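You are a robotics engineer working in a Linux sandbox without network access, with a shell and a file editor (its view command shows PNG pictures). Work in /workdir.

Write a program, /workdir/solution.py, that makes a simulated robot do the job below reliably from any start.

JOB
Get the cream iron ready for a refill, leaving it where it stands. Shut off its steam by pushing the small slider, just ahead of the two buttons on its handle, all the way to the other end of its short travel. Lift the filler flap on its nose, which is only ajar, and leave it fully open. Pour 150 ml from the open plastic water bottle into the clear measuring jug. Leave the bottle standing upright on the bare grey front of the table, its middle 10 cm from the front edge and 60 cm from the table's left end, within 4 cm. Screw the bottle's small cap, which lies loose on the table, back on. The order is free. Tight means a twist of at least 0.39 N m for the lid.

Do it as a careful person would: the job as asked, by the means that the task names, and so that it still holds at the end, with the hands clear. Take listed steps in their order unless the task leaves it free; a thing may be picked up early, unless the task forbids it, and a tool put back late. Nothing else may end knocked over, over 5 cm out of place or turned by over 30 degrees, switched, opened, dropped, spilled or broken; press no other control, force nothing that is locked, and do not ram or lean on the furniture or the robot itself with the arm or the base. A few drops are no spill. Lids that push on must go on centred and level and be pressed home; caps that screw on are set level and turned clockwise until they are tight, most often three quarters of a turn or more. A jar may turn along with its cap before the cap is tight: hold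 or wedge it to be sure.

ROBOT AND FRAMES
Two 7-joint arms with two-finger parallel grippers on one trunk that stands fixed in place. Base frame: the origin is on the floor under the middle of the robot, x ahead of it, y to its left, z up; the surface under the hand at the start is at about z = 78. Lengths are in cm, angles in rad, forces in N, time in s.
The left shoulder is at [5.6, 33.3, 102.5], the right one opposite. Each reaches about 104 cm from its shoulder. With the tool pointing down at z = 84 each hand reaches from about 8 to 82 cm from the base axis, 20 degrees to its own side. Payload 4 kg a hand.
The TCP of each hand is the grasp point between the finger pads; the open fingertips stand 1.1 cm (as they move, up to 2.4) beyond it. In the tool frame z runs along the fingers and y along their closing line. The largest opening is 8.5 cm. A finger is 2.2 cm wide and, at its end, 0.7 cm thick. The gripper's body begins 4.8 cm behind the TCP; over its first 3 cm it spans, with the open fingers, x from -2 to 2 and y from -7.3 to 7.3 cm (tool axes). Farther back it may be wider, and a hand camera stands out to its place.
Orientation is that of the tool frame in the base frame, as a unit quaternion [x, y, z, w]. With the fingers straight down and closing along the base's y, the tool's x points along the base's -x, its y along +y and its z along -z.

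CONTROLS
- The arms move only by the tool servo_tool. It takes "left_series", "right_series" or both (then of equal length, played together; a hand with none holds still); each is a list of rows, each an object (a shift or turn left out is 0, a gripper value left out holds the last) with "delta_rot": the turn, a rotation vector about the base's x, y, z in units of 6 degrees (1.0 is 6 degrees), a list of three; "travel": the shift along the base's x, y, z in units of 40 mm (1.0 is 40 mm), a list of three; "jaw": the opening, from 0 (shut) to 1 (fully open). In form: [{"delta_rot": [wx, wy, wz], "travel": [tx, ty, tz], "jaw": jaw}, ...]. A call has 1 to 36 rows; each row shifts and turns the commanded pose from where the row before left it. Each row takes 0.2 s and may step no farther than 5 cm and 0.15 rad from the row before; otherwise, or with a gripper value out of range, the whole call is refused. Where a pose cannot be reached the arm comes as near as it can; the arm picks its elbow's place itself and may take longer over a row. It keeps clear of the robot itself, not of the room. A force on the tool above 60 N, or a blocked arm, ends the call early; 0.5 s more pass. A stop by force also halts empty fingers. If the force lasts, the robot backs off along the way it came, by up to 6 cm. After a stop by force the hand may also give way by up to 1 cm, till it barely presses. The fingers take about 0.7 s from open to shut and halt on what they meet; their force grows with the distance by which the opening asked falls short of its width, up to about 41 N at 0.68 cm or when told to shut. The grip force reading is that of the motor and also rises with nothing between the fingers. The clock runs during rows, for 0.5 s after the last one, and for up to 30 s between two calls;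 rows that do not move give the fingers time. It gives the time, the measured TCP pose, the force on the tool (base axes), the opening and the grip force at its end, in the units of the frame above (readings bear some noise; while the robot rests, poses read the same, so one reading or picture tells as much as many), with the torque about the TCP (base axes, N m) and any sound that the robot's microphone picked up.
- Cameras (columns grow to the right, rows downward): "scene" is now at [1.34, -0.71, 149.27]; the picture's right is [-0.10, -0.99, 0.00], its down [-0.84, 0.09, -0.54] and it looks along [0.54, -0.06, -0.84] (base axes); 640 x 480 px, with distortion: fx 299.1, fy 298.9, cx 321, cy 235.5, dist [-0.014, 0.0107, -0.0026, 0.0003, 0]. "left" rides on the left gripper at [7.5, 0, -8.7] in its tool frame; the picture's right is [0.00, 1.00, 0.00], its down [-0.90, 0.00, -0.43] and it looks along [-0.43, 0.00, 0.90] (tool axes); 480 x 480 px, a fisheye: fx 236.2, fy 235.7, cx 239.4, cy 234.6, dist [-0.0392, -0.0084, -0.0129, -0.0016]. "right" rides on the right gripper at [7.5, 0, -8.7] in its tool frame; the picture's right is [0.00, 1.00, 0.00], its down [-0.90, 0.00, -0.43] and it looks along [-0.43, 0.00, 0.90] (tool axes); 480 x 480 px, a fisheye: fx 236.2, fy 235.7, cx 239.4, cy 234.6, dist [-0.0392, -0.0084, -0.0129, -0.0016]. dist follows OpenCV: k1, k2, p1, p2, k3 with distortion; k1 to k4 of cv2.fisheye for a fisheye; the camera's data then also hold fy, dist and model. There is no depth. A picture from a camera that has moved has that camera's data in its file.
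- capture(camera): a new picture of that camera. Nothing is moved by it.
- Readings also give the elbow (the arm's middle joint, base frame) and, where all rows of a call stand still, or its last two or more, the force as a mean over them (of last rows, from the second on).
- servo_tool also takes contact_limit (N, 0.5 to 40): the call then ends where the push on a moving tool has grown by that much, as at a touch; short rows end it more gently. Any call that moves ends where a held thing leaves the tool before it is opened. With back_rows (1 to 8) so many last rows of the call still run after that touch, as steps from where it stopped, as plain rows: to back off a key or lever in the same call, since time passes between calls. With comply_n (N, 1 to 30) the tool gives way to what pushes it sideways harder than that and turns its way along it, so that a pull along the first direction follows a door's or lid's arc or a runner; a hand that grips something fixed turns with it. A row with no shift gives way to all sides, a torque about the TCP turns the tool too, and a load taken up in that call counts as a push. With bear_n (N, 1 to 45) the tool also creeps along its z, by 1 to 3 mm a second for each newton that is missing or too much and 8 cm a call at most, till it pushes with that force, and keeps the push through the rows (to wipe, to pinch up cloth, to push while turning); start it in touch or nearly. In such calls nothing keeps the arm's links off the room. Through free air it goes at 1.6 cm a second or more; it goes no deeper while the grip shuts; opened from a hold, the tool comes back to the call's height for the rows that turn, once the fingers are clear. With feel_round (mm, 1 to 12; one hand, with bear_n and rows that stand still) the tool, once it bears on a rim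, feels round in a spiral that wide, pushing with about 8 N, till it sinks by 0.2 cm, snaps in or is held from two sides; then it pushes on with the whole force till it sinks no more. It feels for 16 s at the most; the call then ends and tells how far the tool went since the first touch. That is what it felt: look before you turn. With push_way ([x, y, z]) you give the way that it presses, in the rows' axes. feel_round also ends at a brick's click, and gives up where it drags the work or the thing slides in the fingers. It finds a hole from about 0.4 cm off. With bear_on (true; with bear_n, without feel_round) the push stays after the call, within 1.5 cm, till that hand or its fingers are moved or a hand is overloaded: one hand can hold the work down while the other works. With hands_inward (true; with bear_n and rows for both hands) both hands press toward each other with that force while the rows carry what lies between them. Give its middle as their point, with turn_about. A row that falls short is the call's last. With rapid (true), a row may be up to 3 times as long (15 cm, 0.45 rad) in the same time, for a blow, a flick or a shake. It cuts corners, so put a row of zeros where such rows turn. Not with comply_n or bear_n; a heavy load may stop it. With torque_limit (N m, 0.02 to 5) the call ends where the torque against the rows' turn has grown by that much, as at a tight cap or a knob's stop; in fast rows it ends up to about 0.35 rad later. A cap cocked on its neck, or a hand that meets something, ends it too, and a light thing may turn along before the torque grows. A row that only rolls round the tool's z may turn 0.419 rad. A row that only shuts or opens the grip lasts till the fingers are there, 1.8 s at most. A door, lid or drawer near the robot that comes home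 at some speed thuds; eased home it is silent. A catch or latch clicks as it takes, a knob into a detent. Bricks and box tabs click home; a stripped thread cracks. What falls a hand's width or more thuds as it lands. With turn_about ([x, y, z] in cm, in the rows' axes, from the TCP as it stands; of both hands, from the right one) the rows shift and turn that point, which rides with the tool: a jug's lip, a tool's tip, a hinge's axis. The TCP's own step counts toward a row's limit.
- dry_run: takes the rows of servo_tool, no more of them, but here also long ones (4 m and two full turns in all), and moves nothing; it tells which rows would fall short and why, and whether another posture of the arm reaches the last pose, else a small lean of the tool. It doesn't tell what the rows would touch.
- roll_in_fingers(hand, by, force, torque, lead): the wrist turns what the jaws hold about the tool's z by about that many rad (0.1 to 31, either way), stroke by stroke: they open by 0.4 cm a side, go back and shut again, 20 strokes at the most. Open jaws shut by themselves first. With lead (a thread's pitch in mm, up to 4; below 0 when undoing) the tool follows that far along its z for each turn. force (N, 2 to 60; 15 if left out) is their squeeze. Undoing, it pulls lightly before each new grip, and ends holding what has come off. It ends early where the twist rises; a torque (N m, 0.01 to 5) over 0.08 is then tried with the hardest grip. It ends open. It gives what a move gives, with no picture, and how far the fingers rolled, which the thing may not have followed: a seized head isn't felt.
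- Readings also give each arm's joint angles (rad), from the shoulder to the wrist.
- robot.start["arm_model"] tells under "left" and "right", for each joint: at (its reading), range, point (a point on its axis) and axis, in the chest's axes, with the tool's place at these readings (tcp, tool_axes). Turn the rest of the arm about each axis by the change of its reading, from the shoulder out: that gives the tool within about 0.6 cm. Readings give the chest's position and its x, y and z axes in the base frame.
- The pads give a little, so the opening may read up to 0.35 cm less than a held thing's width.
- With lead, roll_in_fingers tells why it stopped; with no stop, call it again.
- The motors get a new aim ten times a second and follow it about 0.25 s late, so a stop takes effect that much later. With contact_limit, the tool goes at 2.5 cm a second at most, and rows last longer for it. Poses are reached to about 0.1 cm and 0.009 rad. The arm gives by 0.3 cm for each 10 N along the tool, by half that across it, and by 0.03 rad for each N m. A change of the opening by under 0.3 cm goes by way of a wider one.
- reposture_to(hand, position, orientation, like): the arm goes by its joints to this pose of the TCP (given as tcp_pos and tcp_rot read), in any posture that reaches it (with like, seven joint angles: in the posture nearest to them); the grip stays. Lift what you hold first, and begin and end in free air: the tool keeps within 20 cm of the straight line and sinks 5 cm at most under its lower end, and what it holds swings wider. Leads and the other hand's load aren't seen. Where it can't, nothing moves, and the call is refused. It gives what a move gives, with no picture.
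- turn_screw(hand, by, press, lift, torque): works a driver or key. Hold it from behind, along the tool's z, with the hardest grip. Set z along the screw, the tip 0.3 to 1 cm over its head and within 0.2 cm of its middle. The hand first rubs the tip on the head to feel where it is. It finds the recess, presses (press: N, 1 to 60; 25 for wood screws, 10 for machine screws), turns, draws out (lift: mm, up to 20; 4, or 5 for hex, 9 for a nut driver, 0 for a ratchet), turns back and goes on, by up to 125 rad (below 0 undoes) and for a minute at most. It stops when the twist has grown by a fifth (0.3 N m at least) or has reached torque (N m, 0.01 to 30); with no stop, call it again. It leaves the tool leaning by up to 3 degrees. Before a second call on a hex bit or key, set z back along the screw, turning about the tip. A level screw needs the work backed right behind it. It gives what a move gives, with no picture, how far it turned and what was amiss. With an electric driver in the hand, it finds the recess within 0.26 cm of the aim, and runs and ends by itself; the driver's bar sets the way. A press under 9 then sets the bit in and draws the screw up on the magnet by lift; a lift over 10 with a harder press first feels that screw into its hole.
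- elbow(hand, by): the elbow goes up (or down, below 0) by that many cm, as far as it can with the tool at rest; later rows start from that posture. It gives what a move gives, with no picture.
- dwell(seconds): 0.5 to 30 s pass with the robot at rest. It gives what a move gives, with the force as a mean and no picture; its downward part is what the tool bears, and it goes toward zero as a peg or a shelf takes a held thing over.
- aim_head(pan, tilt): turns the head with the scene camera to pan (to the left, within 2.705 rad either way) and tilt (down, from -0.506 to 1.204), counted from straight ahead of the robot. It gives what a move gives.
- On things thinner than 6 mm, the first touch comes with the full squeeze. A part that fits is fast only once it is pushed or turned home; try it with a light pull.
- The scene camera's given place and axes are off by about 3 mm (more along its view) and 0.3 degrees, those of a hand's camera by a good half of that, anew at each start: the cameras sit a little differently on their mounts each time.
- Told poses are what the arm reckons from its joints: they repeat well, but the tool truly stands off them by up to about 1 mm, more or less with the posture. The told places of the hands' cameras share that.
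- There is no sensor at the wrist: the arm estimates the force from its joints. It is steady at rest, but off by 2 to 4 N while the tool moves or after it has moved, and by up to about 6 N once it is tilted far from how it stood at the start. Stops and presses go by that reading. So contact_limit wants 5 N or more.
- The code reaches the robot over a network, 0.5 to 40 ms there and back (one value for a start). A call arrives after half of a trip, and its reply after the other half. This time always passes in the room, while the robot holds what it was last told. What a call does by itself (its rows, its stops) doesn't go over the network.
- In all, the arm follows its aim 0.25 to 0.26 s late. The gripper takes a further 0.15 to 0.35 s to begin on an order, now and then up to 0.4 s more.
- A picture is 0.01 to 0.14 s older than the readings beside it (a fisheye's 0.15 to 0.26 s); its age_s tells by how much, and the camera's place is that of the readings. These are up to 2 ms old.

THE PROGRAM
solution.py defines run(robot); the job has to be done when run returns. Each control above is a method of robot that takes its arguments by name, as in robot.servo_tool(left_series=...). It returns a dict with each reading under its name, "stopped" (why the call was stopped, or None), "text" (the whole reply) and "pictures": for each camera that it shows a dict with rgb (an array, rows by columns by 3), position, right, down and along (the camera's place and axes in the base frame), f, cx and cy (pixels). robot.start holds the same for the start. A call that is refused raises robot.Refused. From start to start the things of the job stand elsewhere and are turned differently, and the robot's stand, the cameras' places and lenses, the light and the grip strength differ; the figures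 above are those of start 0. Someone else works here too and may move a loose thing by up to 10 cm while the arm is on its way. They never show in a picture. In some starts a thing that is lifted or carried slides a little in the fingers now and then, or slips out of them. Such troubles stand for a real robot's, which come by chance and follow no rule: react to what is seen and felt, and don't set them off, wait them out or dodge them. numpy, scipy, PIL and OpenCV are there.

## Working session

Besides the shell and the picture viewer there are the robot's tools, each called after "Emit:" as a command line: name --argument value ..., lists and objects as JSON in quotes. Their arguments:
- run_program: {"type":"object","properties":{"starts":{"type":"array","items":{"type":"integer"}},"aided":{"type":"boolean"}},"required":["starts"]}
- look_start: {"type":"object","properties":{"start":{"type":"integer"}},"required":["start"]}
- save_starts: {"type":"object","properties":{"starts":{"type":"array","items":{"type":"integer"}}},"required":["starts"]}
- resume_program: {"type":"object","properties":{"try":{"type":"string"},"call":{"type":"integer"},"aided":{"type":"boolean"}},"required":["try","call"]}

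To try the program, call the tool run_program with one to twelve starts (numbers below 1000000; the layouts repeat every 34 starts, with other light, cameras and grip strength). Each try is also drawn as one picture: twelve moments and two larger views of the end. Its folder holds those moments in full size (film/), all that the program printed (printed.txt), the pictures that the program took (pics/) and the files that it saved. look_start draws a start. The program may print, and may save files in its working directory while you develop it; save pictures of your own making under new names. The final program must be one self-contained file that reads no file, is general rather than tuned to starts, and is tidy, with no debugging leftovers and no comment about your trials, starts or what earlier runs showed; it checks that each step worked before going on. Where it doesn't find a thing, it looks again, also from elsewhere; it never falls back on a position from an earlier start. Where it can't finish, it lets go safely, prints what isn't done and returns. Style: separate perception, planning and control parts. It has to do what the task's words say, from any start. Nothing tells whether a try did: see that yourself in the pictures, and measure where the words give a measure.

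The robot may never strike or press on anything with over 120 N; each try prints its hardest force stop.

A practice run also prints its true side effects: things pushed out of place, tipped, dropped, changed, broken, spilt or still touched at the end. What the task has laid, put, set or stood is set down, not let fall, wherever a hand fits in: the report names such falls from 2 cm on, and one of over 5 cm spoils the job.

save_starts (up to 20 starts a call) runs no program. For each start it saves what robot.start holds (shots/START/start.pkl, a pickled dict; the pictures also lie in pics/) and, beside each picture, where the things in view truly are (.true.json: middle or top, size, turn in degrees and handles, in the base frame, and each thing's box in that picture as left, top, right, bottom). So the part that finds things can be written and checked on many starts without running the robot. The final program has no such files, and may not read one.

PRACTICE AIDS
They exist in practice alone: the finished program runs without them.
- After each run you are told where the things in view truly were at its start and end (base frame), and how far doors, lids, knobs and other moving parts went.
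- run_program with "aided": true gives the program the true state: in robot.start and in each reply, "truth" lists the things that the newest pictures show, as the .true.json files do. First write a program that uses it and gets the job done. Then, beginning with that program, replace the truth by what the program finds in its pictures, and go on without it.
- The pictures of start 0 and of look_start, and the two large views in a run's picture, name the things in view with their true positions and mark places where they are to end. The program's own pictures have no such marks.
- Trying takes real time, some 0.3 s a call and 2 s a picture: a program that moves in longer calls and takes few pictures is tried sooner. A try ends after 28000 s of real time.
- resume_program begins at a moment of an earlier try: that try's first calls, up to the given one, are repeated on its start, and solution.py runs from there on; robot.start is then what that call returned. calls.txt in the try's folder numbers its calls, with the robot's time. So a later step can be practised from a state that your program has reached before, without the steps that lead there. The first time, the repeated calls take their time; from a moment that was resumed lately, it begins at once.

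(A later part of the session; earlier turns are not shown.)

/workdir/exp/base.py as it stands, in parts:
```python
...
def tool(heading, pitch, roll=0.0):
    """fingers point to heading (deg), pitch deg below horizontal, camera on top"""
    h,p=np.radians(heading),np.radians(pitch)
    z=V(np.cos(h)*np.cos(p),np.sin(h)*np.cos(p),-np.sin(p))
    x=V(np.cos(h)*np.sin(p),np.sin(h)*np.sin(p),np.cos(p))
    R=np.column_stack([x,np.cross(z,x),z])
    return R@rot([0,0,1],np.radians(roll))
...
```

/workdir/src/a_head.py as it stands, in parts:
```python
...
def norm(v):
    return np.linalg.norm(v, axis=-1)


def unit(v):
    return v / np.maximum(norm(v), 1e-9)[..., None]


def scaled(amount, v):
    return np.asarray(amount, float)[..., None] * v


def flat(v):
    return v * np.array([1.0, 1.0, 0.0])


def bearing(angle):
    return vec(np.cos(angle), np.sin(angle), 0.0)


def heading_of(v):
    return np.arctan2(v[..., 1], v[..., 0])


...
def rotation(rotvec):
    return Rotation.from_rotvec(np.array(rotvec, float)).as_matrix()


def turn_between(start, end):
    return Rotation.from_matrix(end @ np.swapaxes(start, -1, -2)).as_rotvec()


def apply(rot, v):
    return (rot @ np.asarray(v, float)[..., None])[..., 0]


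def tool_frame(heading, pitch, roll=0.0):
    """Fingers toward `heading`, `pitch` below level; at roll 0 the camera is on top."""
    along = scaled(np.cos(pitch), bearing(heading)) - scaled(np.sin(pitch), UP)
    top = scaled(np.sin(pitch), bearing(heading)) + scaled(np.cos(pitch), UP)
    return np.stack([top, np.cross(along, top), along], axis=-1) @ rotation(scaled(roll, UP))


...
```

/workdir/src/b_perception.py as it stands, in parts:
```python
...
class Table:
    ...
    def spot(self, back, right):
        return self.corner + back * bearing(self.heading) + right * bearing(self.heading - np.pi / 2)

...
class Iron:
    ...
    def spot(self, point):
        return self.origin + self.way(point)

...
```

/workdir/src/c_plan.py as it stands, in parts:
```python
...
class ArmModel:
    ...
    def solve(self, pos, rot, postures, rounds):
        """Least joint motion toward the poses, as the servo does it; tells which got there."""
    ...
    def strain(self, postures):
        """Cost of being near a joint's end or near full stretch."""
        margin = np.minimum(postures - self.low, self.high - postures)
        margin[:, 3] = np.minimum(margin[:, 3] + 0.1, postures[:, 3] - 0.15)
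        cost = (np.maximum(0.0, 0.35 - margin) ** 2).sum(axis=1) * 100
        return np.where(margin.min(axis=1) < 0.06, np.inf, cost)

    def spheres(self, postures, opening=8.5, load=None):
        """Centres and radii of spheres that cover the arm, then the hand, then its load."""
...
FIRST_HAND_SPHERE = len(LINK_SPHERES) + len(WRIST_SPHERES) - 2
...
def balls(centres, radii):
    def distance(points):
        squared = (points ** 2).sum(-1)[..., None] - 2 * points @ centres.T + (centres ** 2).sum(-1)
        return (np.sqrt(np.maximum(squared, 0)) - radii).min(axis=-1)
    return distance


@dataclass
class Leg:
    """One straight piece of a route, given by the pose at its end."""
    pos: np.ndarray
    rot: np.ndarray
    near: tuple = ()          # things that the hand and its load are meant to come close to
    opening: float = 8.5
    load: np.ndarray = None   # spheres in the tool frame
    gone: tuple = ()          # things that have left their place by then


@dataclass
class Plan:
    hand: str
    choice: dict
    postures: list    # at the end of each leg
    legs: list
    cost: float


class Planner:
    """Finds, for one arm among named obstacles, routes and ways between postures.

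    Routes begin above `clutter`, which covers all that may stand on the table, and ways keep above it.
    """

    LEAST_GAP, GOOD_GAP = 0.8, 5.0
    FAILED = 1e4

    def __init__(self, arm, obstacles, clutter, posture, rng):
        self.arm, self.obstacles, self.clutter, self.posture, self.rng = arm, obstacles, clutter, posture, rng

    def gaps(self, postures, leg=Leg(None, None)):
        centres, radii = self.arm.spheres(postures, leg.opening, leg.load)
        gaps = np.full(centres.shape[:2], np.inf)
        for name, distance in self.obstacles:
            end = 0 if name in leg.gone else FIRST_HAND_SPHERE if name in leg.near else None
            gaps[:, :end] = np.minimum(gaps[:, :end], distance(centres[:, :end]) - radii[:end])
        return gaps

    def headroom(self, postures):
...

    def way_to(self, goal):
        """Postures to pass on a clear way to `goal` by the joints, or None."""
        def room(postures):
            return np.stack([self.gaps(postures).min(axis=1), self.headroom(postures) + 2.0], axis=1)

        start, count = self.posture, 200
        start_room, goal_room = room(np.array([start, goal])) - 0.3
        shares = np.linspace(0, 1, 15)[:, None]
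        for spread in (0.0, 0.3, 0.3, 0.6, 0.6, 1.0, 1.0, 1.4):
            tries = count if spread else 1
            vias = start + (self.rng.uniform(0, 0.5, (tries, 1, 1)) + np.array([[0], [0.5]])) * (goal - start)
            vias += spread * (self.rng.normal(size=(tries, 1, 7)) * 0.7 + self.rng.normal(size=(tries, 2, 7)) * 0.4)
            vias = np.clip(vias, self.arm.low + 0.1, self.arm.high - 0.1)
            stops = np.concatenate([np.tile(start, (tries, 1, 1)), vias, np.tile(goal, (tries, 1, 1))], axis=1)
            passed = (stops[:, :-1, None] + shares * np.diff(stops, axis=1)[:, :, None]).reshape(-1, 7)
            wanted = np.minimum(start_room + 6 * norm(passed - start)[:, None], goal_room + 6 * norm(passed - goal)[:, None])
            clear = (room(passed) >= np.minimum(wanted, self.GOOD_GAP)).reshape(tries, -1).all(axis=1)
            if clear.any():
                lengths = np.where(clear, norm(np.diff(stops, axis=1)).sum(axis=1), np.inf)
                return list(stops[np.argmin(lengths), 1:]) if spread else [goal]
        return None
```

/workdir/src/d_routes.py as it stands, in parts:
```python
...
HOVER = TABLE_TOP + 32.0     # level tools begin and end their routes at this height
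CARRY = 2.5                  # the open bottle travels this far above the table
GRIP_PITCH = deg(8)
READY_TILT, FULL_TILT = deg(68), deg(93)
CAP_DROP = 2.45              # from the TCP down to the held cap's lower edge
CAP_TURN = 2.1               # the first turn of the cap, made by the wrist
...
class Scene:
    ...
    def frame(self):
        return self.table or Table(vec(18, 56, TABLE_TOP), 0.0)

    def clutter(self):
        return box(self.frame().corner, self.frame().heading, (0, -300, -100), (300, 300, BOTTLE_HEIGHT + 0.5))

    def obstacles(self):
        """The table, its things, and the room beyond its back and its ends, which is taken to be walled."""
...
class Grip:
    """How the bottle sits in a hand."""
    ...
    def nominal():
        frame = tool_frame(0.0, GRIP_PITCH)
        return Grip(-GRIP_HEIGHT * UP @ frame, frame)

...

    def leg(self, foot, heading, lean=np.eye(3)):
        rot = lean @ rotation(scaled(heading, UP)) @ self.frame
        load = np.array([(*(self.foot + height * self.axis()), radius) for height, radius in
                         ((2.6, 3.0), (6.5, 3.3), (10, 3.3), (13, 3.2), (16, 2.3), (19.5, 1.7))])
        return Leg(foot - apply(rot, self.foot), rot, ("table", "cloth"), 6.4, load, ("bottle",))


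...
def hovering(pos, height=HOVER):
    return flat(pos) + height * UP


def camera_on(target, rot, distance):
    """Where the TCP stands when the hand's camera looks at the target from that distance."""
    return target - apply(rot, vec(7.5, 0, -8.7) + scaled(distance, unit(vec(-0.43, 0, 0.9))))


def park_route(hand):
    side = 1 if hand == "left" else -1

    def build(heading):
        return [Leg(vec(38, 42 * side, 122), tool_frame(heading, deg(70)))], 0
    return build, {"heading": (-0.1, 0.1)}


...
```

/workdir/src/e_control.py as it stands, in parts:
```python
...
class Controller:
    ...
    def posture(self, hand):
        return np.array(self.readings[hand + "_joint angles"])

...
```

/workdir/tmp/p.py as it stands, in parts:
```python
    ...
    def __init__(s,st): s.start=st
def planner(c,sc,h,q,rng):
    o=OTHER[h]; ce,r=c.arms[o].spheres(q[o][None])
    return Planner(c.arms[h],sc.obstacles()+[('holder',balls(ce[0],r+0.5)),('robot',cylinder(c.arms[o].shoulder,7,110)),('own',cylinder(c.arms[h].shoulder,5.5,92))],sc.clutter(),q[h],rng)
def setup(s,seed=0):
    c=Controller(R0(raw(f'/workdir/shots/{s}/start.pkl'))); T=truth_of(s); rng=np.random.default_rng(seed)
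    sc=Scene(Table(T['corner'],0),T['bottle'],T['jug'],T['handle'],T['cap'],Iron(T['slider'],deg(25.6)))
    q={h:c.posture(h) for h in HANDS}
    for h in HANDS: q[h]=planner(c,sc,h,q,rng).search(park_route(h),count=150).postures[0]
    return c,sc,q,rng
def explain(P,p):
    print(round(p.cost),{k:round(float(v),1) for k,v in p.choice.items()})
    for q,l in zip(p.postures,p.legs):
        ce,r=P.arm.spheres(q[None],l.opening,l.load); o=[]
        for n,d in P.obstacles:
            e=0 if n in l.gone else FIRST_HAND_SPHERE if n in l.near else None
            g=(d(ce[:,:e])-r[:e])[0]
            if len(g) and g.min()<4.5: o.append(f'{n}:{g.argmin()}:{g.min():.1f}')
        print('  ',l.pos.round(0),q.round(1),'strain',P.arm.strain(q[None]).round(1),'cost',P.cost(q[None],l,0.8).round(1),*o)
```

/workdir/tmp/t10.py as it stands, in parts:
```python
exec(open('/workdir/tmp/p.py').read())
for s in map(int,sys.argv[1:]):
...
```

```bash
cd /workdir && cp -r src tmp/src_old && python3 - <<'EOF'
s=open('src/c_plan.py').read()
a=s.index('@dataclass\nclass Plan:'); b=s.index('    def way_to(self, goal):')
new='''@dataclass
class Plan:
    hand: str
    choice: dict
    parts: list       # the legs of each stage
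    postures: list    # at the end of each leg
    cost: float


@dataclass
class Trials:
    """Many plans for the first stages of a route."""
    cost: np.ndarray
    choices: np.ndarray
    postures: np.ndarray
    parent: np.ndarray    # which plan for one stage less each continues

    def __getitem__(self, rows):
        return Trials(*(field[rows] for field in vars(self).values()))

    def __add__(self, other):
        return Trials(*map(np.concatenate, zip(vars(self).values(), vars(other).values())))


class Planner:
    """Finds, for one arm among named obstacles, routes and ways between postures.

    A route is a list of stages. A stage is the ranges of its choices, and a function that turns the
    leg before it and columns of choices into legs and a cost of its own.
    Routes begin at the present pose or above `clutter`, which covers all that may stand on the table;
    ways keep above it.
    """

    LEAST_GAP, GOOD_GAP = 0.8, 5.0
    FAILED = 1e4

    def __init__(self, arm, obstacles, clutter, posture, rng):
        self.arm, self.obstacles, self.clutter, self.posture, self.rng = arm, obstacles, clutter, posture, rng

    def gaps(self, postures, leg=Leg(None, None)):
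        centres, radii = self.arm.spheres(postures, leg.opening, leg.load)
        gaps = np.full(centres.shape[:2], np.inf)
        for name, distance in self.obstacles:
            if name not in leg.gone:
                end = FIRST_HAND_SPHERE if name in leg.near else None
                gaps[:, :end] = np.minimum(gaps[:, :end], distance(centres[:, :end]) - radii[:end])
        return gaps

    def headroom(self, postures):
        centres, radii = self.arm.spheres(postures)
        return (self.clutter(centres) - radii).min(axis=1)

    def cost(self, postures, leg, least):
        gaps = self.gaps(postures, leg)
        cost = (np.maximum(0.0, self.GOOD_GAP - gaps) ** 2).sum(axis=1) * 0.3 + self.arm.strain(postures)
        return np.where((gaps < least).any(axis=1), np.inf, cost)

    def trace(self, postures, legs, cost, tight):
        """The cost of following the legs from these postures, and the postures after each but the first.

        A failure costs more the sooner it comes. From a `tight` place, the first leg only must not get nearer to anything.
        """
        passed_by = np.empty((len(cost), 0, 7))
        live = np.flatnonzero(np.isfinite(cost))
        for index, (start, leg) in enumerate(zip(legs, legs[1:])):
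            least = np.minimum(self.gaps(postures[:1], leg) - 0.3, self.LEAST_GAP) if tight and not index else self.LEAST_GAP
            postures = postures.copy()
            shift, turn = leg.pos - start.pos, turn_between(start.rot, leg.rot)
            steps = int(max(norm(shift[live]).max(initial=0) / 3, norm(turn[live]).max(initial=0) / 0.2)) + 1
            worst = np.zeros(len(cost))
            for share in np.arange(1, steps + 1) / steps:
                if not len(live):
                    break
                moved, reached = self.arm.solve(start.pos[live] + share * shift[live],
                                                rotation(share * turn[live]) @ start.rot[live], postures[live], 3)
                here = np.where(reached, self.cost(moved, leg, least), np.inf)
                passed = np.isfinite(here)
                cost[live] += np.where(passed, 0.5 * norm(moved - postures[live]), self.FAILED * (1 + len(legs) - index - share))
                postures[live] = moved
                live = live[passed]
                worst[live] = np.maximum(worst[live], here[passed])
            cost += worst
            passed_by = np.concatenate([passed_by, postures[:, None]], axis=1)
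        return cost, passed_by

    @staticmethod
    def lay_out(route, pose, choices):
        """The legs of each stage for rows of choices, led by the present pose; and the last stage's own cost."""
        def spread(leg):
            return replace(leg, pos=np.broadcast_to(leg.pos, (len(choices), 3)), rot=np.broadcast_to(leg.rot, (len(choices), 3, 3)))
        parts, columns = [[pose and spread(Leg(*pose))]], iter(choices.T)
        for ranges, build in route:
            legs, cost = build(parts[-1][-1], **dict(zip(ranges, columns)))
            parts.append([spread(leg) for leg in legs])
        return parts, cost

    def extend(self, before, route, pose, hint, count):
        """Clear plans for the route, best first, from those for all but its last stage.

        Each round tries new choices, and varies the best ones so far.
        """
        ranges = route[-1][0]
        low, high = np.array(list(ranges.values()), float).T
        found, good_rounds, half = None, 0, count // 2
        for _ in range(8):
            parents = (len(before.cost) * self.rng.random(count) ** 2).astype(int)
            new = self.rng.uniform(low, high, (count, len(low)))
            seeds = self.rng.uniform([-2, -0.5, -2, 0.6, -3, -2, -3], [2, 1.6, 2, 2.4, 3, 2, 3], (count, 7))
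            noise = self.rng.choice([0.015, 0.06], (half, 1)) * self.rng.normal(size=(half, len(low))) * (high - low)
            if found is not None and len(found.cost):
                varied = found[(min(len(found.cost), 150) * self.rng.random(half) ** 2).astype(int)]
                parents[:half], new[:half] = varied.parent, varied.choices[:, -len(low):] + noise
                seeds[:half] = varied.postures[:, 1] + 0.25 * self.rng.normal(size=(half, 7))
            elif hint and all(name in hint for name in ranges):
                new[:half] = np.array([hint[name] for name in ranges]) + noise
            so_far = before[parents]
            choices = np.hstack([so_far.choices, np.clip(new, low, high)])
            parts, cost = self.lay_out(route, pose, choices)
            legs, cost, postures = parts[-2][-1:] + parts[-1], cost + so_far.cost, so_far.postures
            if legs[0] is None:
                legs = legs[1:]
                seeds, reached = self.arm.solve(legs[0].pos, legs[0].rot, seeds, 20)
                reached &= self.headroom(seeds) > 0
                cost += np.where(reached, self.cost(seeds, legs[0], self.LEAST_GAP), np.inf) + 0.5 * norm(seeds - self.posture)
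                postures = np.concatenate([postures, seeds[:, None]], axis=1)
            cost, passed_by = self.trace(postures[:, -1], legs, cost, pose is not None and len(route) == 1)
            trials = Trials(cost, choices, np.concatenate([postures, passed_by], axis=1), parents)
            found = trials if found is None else found + trials
            found = found[np.argsort(found.cost)[:np.isfinite(found.cost).sum()]]
            good_rounds += bool((found.cost < self.FAILED).any())
            if good_rounds == 3:
                break
        return found[found.cost < self.FAILED]

    def search(self, route, pose=None, hint=None, count=500):
        """The best plan for a route, from the present pose if that is given, or None."""
        trials = Trials(np.zeros(1), np.empty((1, 0)), self.posture[None, None], np.zeros(1, int))
        for depth in range(len(route)):
            trials = self.extend(trials, route[:depth + 1], pose, hint, count)
            if not len(trials.cost):
                return None
        parts = [[replace(leg, pos=leg.pos[0], rot=leg.rot[0]) for leg in legs]
                 for legs in self.lay_out(route, pose, trials.choices[:1])[0][1:]]
        names = [name for ranges, _ in route for name in ranges]
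        return Plan(self.arm.hand, dict(zip(names, trials.choices[0])), parts, list(trials.postures[0, 1:]), trials.cost[0])

'''
open('src/c_plan.py','w').write(s[:a]+new+s[b:])

s=open('src/d_routes.py').read()
a=s.index('def park_route(hand):')
new='''def park_stage(hand):
    def build(_, heading):
        return [Leg(PARK[hand], tool_frame(heading, deg(70)))], 0
    return {"heading": (-0.1, 0.1)}, build


def look_stage(target, heading):
    def build(_, aside, pitch, distance):
        rot = tool_frame(heading + aside, pitch)
        return [Leg(camera_on(target, rot, distance), rot)], 5 * aside ** 2
    return {"aside": (-0.8, 0.8), "pitch": (0.3, 1.2), "distance": (40, 55)}, build


def withdraw_stage(opening):
    """Back along the fingers, then up and out of the clutter."""
    def build(last, back, x, y, height):
        behind = last.pos - scaled(back, last.rot[..., 2])
        clear = vec(behind[:, 0] + x, behind[:, 1] + y, np.maximum(behind[:, 2], height))
        legs = [Leg(behind, last.rot, ("bottle", "cap", "table", "cloth", "iron"), opening), Leg(clear, last.rot, (), opening)]
        return legs, 0.3 * np.abs(back - 10) + 0.2 * np.hypot(x, y) + (HOVER - height)
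    return {"back": (2, 14), "x": (-12, 12), "y": (-12, 12), "height": (HOVER - 6, HOVER)}, build


# ----------------------------------------------------------------------------------- bottle

def fetch_legs(foot, heading):
    """From above and behind, to just short of the standing bottle, to the grip."""
    rot = tool_frame(heading, GRIP_PITCH)
    grip = foot + GRIP_HEIGHT * UP
    short = grip - 11 * rot[..., 2]
    return [Leg(hovering(short - 2 * bearing(heading)), rot), Leg(short, rot), Leg(grip, rot, ("bottle",))]


def fetch_stage(foot):
    return {"heading": (-np.pi, np.pi)}, lambda _, heading: (fetch_legs(foot, heading), 0)


def carry_legs(scene, grip, last, end, turn, bend):
    """By a bent way, low over the table, while the hand turns; with a cost for nearing the table's edge."""
    start, heading = grip.stand(last.pos, last.rot)
    via = (start + end) / 2 + scaled(bend, unit(np.cross(UP, end - start)))
    legs = [grip.leg(hovering(foot, TABLE_TOP + CARRY), heading + share * turn) for foot, share in ((start, 0), (via, 0.5), (end, 1))]
    inward = ((foot - scene.table.corner) @ bearing(scene.table.heading) for foot in (via, end))
    return legs, np.abs(turn) + 0.1 * np.abs(bend) + sum(4 * np.maximum(0, 5 - depth) for depth in inward)


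def tilted_leg(grip, jug, heading, way, tilt):
    """The bottle tilted toward `way`, its lip a little short of the jug's middle and above its rim."""
    lean = rotation(scaled(tilt, np.cross(UP, bearing(way))))
    above = np.interp(tilt, [READY_TILT, FULL_TILT], [6.0, 3.0])
    lip = jug + (JUG_RIM[1] + above) * UP - 1.3 * bearing(way)
    return grip.leg(lip - apply(lean, BOTTLE_HEIGHT * UP + 1.2 * bearing(way)), heading, lean)


def pour_stage(scene, grip):
    """To the jug's side, over it and back. A tilt about the fingers' length is best, as it cannot turn the bottle in them."""
    def build(last, turn, bend, way):
        heading = grip.stand(last.pos, last.rot)[1] + turn
        legs, cost = carry_legs(scene, grip, last, scene.jug - 13.0 * bearing(heading + way), turn, bend)
        tilted = [tilted_leg(grip, scene.jug, heading, heading + way, tilt) for tilt in (READY_TILT, FULL_TILT, READY_TILT)]
        return legs + tilted + legs[-1:], cost + 80 * np.cos(way) ** 2
    return {"turn": (-2.8, 2.8), "bend": (-25, 25), "way": (-1.9, 1.9)}, build


def stand_stage(scene, grip):
    """To the goal, down, and away with the open hand."""
    def build(last, goal_turn, goal_bend, goal_x, goal_y):
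        heading, goal = grip.stand(last.pos, last.rot)[1] + goal_turn, scene.goal() + vec(goal_x, goal_y, 0)
        legs, cost = carry_legs(scene, grip, last, goal, goal_turn, goal_bend)
        leave = [replace(leg, gone=("bottle",)) for leg in fetch_legs(goal, heading)[1::-1]]
        return legs + [grip.leg(goal, heading)] + leave, cost + 3 * (goal_x ** 2 + goal_y ** 2)
    return {"goal_turn": (-2.8, 2.8), "goal_bend": (-25, 25), "goal_x": (-1.7, 1.7), "goal_y": (-1.7, 1.7)}, build


# -------------------------------------------------------------------------------------- cap

def downward(heading):
    return tool_frame(heading, np.pi / 2)


def cap_leg(pos, heading, *near):
    return Leg(pos, downward(heading), near, 3.2, np.array([(0, 0, 1.6, 1.6)]), ("cap", "holder"))


def pick_stage(cap, shoulder):
    """From above, down to the cap, and up with it."""
    def build(_, heading, inward):
        rot = downward(heading)
        hover = hovering(cap + scaled(inward, unit(flat(shoulder - cap))), HOVER - 4)
        legs = [Leg(hover, rot), Leg(cap + 9 * UP, rot, ("cap",)), Leg(cap + CAP_DROP * UP, rot, ("cap", "table", "cloth"), 5.0)]
        return [replace(leg, gone=("holder",)) for leg in legs] + [cap_leg(cap + 9 * UP, heading, "table", "cloth")], 0.2 * inward
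    return {"heading": (-np.pi, np.pi), "inward": (0, 20)}, build


def screw_stage(bottle):
    """With the cap to over the bottle's neck, down onto it, and round by the cap's first turn."""
    def build(last, turn):
        heading = heading_of(last.rot[..., 0]) + turn
        neck = bottle + (BOTTLE_HEIGHT + CAP_DROP - 0.6) * UP
        aside = flat(last.pos - bottle)
        legs = [cap_leg(neck + 6 * UP + scaled(np.minimum(10.0, norm(aside)), unit(aside)), heading, "bottle"),
                cap_leg(neck + 6 * UP, heading, "bottle")]
        legs += [Leg(neck, downward(heading - share * CAP_TURN), ("bottle", "holder"), 4.5, gone=("cap",)) for share in (0, 0.5, 1)]
        return legs, np.abs(turn)
    return {"turn": (-1.5, 1.5)}, build


# ------------------------------------------------------------------------------------- iron

def slider_legs(iron, pitch, push):
    """Two places to look from, then the shut fingertips' lower edge over, behind and against the slider."""
    rot = tool_frame(iron.heading, pitch)
    way = iron.way(SLIDER_WAY)
    behind = iron.origin + 0.3 * np.cross(way, iron.way(vec(0, 1, 0))) - 1.0 * way - apply(rot, vec(-1.1, 0, 2.4))
    middle = iron.spot(vec(1.5, 0, 0))
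    return ([Leg(camera_on(middle, rot, 28), rot), Leg(camera_on(middle, rot, 20), rot, ("iron",))]
            + [Leg(pos, rot, ("iron",), 0.0) for pos in (behind + 2 * UP, behind, behind + (1.0 + push) * way)])


def slider_stage(iron):
    return {"pitch": (deg(42), deg(58))}, lambda _, pitch: (slider_legs(iron, pitch, 1.0), 200 * (pitch - deg(50)) ** 2)


# The way of the finger's upper edge under the flap, as distance and slope from the hinge.
FLAP_STROKE = ((8.4, -44), (6.16, -42), (5.2, -28), (4.6, -10), (4.5, 10), (4.5, 30), (4.5, 44))


def flap_legs(iron, side, pitch, aside, last):
    """From the iron's left (side 1) or right, the shut fingers go in ahead of the nose and lift the flap."""
    rot = tool_frame(iron.heading - side * np.pi / 2 + aside, pitch, side * deg(25))
    edge = apply(rot, vec(1.1, 0.7 * side, 1.4))
    stroke = [iron.spot(HINGE + reach * vec(np.cos(deg(slope)), 0, np.sin(deg(slope)))) - edge
              for reach, slope in FLAP_STROKE + ((4.5, last),)]
    wait = stroke[0] + iron.way(vec(0, 11 * side, 2))
    away = stroke[-1] + iron.way(vec(1.5, 0, -1.5))
    return ([Leg(hovering(wait + iron.way(vec(0, 4 * side, 0))), rot), Leg(wait, rot)]
            + [Leg(pos, rot, ("iron",), 0.0) for pos in stroke + [away, wait]])


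def flap_stage(iron, side):
    def build(_, pitch, aside):
        return flap_legs(iron, side, pitch, aside, 52), 300 * (pitch - deg(10)) ** 2 + 300 * aside ** 2
    return {"pitch": (deg(5), deg(18)), "aside": (-0.2, 0.2)}, build
'''
s=s[:a]+new
s=s.replace('''CARRY = 2.5 ''','''PARK = {"left": vec(38, 42, 122), "right": vec(38, -42, 122)}
CARRY = 2.5 ''')
s=s.replace('''    def leg(self, foot, heading, lean=np.eye(3)):''','''    def stand(self, pos, rot):
        """The foot and the heading of the bottle at a pose of the tool."""
        return pos + apply(rot, self.foot), heading_of(apply(rot, self.frame[0]))

    def leg(self, foot, heading, lean=np.eye(3)):''')
open('src/d_routes.py','w').write(s)
s=open('tmp/p.py').read()
s=s.replace("search(park_route(h),count=150)","search([park_stage(h)],count=150)").replace("zip(p.postures,p.legs)","zip(p.postures,sum(p.parts,[]))")
s=s.replace("def planner(c,sc,h,q,rng):","def planner(c,sc,h,q,rng,extra=[]):").replace("sc.obstacles()+[('holder',","sc.obstacles()+extra+[('other',")
open('tmp/p.py','w').write(s)
EOF
cat > tmp/t9.py <<'EOF'
exec(open('/workdir/tmp/p.py').read())
for s in map(int,sys.argv[1:]):
    c,sc,q,rng=setup(s); out=[s,sc.bottle[:2].round(),sc.jug[:2].round()]; t=time.time(); g=Grip.nominal()
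    for h in HANDS:
        P=planner(c,sc,h,q,rng); p=P.search([fetch_stage(sc.bottle),pour_stage(sc,g),stand_stage(sc,g)])
        out+=[h[0],None if p is None else (round(p.cost),*[round(float(p.choice[k]),1) for k in('heading','turn','way')],len(P.way_to(p.postures[0]) or []))]
    sc.bottle=sc.goal(); out+=[round(time.time()-t),'|']
    for h in HANDS:
        o=OTHER[h]; P=planner(c,sc,h,q,rng); p=P.search([fetch_stage(sc.bottle)],count=300)
        if p is None: out+=['hold',h[0],None]; continue
        ce,r=c.arms[h].spheres(p.postures[-1][None])
        P2=planner(c,sc,o,q,rng,[('holder',balls(ce[0],r+0.5))]); p2=P2.search([pick_stage(sc.cap,P2.arm.shoulder),screw_stage(sc.bottle)],count=300)
        out+=['hold',h[0],round(p.cost),round(float(p.choice['heading']),1),p2 and (round(p2.cost),len(P2.way_to(p2.postures[0]) or []))]
        if p2:
            P=planner(c,sc,h,{h:q[h],o:p2.postures[5]},rng); p=P.search([fetch_stage(sc.bottle)],hint=p.choice,count=300); out+=[p and (round(p.cost),len(P.way_to(p.postures[0]) or []))]
    print(*out,round(time.time()-t),flush=True)
EOF
export OMP_NUM_THREADS=1 OPENBLAS_NUM_THREADS=1; (python3 tmp/t9.py $(seq 0 16) > tmp/o1.txt 2>&1 &  python3 tmp/t9.py $(seq 17 33) > tmp/o2.txt 2>&1; wait); cat tmp/o1.txt tmp/o2.txt
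```

```text
0 [49. 27.] [ 36. -22.] l (67, -1.1, -0.9, 1.1, 3) r None 7 | hold l 1 -2.2 (4, 1) (1, 1) hold r None 9
1 [27. -2.] [ 35. -29.] l (69, -2.1, -0.0, 1.2, 3) r (96, 2.6, -0.6, 1.3, 3) 6 | hold l 2 -2.2 (9, 1) (2, 3) hold r 2 2.3 (4, 1) (2, 1) 10
2 [32. 14.] [ 40. -12.] l (67, -2.1, -0.3, 1.3, 1) r None 4 | hold l 2 -1.8 (4, 1) (2, 3) hold r None 7
3 [45. -3.] [ 42. -23.] l (76, -1.4, -0.2, 1.2, 1) r None 5 | hold l 2 -2.2 (4, 1) (2, 3) hold r 36 1.5 (3, 1) (35, 3) 12
4 [50.  2.] [ 39. -19.] l (61, -1.2, -0.1, -1.2, 3) r None 8 | hold l 2 -2.2 (4, 1) (2, 3) hold r None 11
5 [42. 14.] [ 37. -37.] l (64, -1.5, 0.0, -1.2, 3) r (94, 1.8, -0.2, 1.4, 1) 6 | hold l 1 -2.1 (4, 1) (2, 3) hold r 2 2.2 (3, 1) (2, 1) 11
6 [41. 12.] [ 39. -19.] l (60, -1.9, -0.4, 1.3, 1) r None 5 | hold l 1 -2.2 (4, 1) (1, 1) hold r None 8
7 [29. 32.] [ 33. -24.] l None r (84, 1.8, 0.2, 1.2, 1) 4 | hold l 2 -2.3 (4, 1) (2, 1) hold r 4 2.4 (3, 1) (4, 3) 8
8 [45. 15.] [ 40. -24.] l (90, -1.7, 0.3, 1.2, 1) r None 7 | hold l 2 -2.3 (4, 1) (2, 3) hold r 19 2.4 (4, 1) (19, 3) 13
9 [46.  7.] [ 40. -29.] l (61, -1.9, -0.2, 1.2, 1) r None 7 | hold l 2 -2.4 (3, 1) (2, 3) hold r None 10
10 [47. 26.] [ 43. -24.] l (62, -1.6, -0.3, 1.1, 1) r None 7 | hold l 1 -2.2 (9, 1) (2, 1) hold r 13 2.4 (4, 1) (13, 3) 11
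11 [47. 28.] [ 30. -40.] l (77, -0.8, -0.7, -1.2, 3) r None 8 | hold l 1 -2.2 (4, 1) (1, 1) hold r 2 2.3 (4, 1) (2, 3) 12
12 [37. 31.] [ 36. -33.] l None r None 7 | hold l 2 -2.4 (4, 1) (2, 3) hold r 2 2.3 (3, 1) (2, 3) 12
13 [47.  3.] [ 35. -40.] l (70, -1.3, 0.4, -1.4, 1) r None 8 | hold l 2 -2.3 (4, 1) (2, 3) hold r 1 2.3 (4, 1) (1, 1) 12
14 [43.  4.] [ 35. -27.] l (62, -1.7, -0.4, 1.2, 1) r None 5 | hold l 1 -2.2 (9, 1) (2, 1) hold r 2 2.3 (4, 1) (2, 1) 9
15 [44.  1.] [ 35. -29.] l (62, -1.6, -0.5, 1.1, 3) r None 7 | hold l 2 -2.3 (4, 1) (2, 1) hold r 2 2.3 (3, 1) (2, 1) 11
16 [50. 18.] [ 34. -29.] l (61, -1.5, -0.1, -1.2, 1) r None 7 | hold l 2 -2.2 (4, 1) (2, 3) hold r 2 2.2 (3, 1) (2, 3) 12
17 [41. 22.] [ 42. -22.] l (76, -1.3, 0.4, -1.2, 3) r None 8 | hold l 1 -2.2 (9, 3) (1, 1) hold r 13 2.4 (5, 1) (14, 1) 12
18 [ 44. -22.] [ 42. -54.] l (69, -1.3, -0.2, 1.2, 1) r None 8 | hold l 2 -2.2 (4, 1) (2, 1) hold r 2 2.2 (3, 1) (2, 3) 13
19 [52. 12.] [ 50. -13.] l (66, -1.4, 0.1, 1.2, 3) r (147, 0.0, -0.2, -0.7, 1) 5 | hold l 2 -2.0 (4, 1) (2, 3) hold r 18 1.4 (3, 1) (17, 3) 10
20 [48.  5.] [ 43. -19.] l (145, -1.2, -0.1, -0.5, 1) r None 6 | hold l 2 -2.3 (9, 1) (2, 1) hold r None 8
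21 [47. 27.] [ 45. -22.] l (65, -1.0, 0.3, -1.3, 3) r None 8 | hold l 1 -2.1 (4, 1) (1, 1) hold r None 11
22 [52. 36.] [ 49. -34.] l (73, 0.8, -1.5, -1.4, 1) r (118, 1.2, -2.0, -1.1, 1) 8 | hold l 2 -2.1 (10, 3) (2, 3) hold r 5 2.3 (3, 1) (3, 1) 13
23 [47.  2.] [ 35. -29.] l (75, -1.9, 0.0, -0.9, 1) r (71, 1.7, 0.3, 1.3, 1) 4 | hold l 2 -2.2 (3, 1) (2, 1) hold r 3 2.3 (3, 1) (3, 3) 9
24 [40. 29.] [ 36. -32.] l (75, -1.0, 0.1, -1.2, 3) r None 10 | hold l 1 -2.1 (4, 1) (2, 1) hold r 2 2.3 (3, 1) (2, 3) 14
25 [45. 14.] [ 36. -29.] l (64, -1.4, -0.8, 1.2, 3) r None 7 | hold l 2 -2.3 (3, 1) (2, 1) hold r 11 2.4 (3, 1) (10, 3) 11
26 [47.  8.] [ 41. -48.] l (65, -1.5, 0.2, -1.4, 3) r None 7 | hold l 2 -2.2 (3, 1) (2, 1) hold r 2 2.1 (3, 1) (2, 1) 11
27 [48. 25.] [ 38. -31.] l (73, -1.0, -0.9, 1.1, 3) r None 9 | hold l 1 -2.3 (3, 1) (2, 1) hold r 8 2.4 (3, 1) (7, 1) 13
28 [42. 30.] [ 33. -19.] l (85, -0.9, -1.4, 1.0, 3) r None 10 | hold l 1 -2.3 (3, 1) (1, 1) hold r 26 2.4 (3, 1) (26, 3) 14
29 [53. 25.] [ 44. -10.] l (72, -1.4, -0.5, 1.4, 1) r None 7 | hold l 2 -2.0 (10, 1) (2, 3) hold r None 10
30 [26. 30.] [ 30. -28.] l (107, -1.2, -1.0, 0.8, 3) r None 7 | hold l 1 -2.2 (9, 1) (2, 1) hold r 2 2.3 (5, 1) (2, 1) 11
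31 [45. 13.] [ 47. -30.] l (69, -1.8, -0.2, 1.2, 3) r None 8 | hold l 2 -2.1 (4, 1) (2, 1) hold r 11 2.4 (3, 1) (11, 3) 12
32 [35. 32.] [ 42. -39.] l None r None 8 | hold l 1 -2.2 (4, 1) (1, 1) hold r 2 2.3 (4, 1) (3, 3) 13
33 [39. 30.] [ 36. -19.] l (90, -1.0, -0.3, -1.1, 3) r None 8 | hold l 2 -2.3 (4, 1) (2, 1) hold r None 10
```

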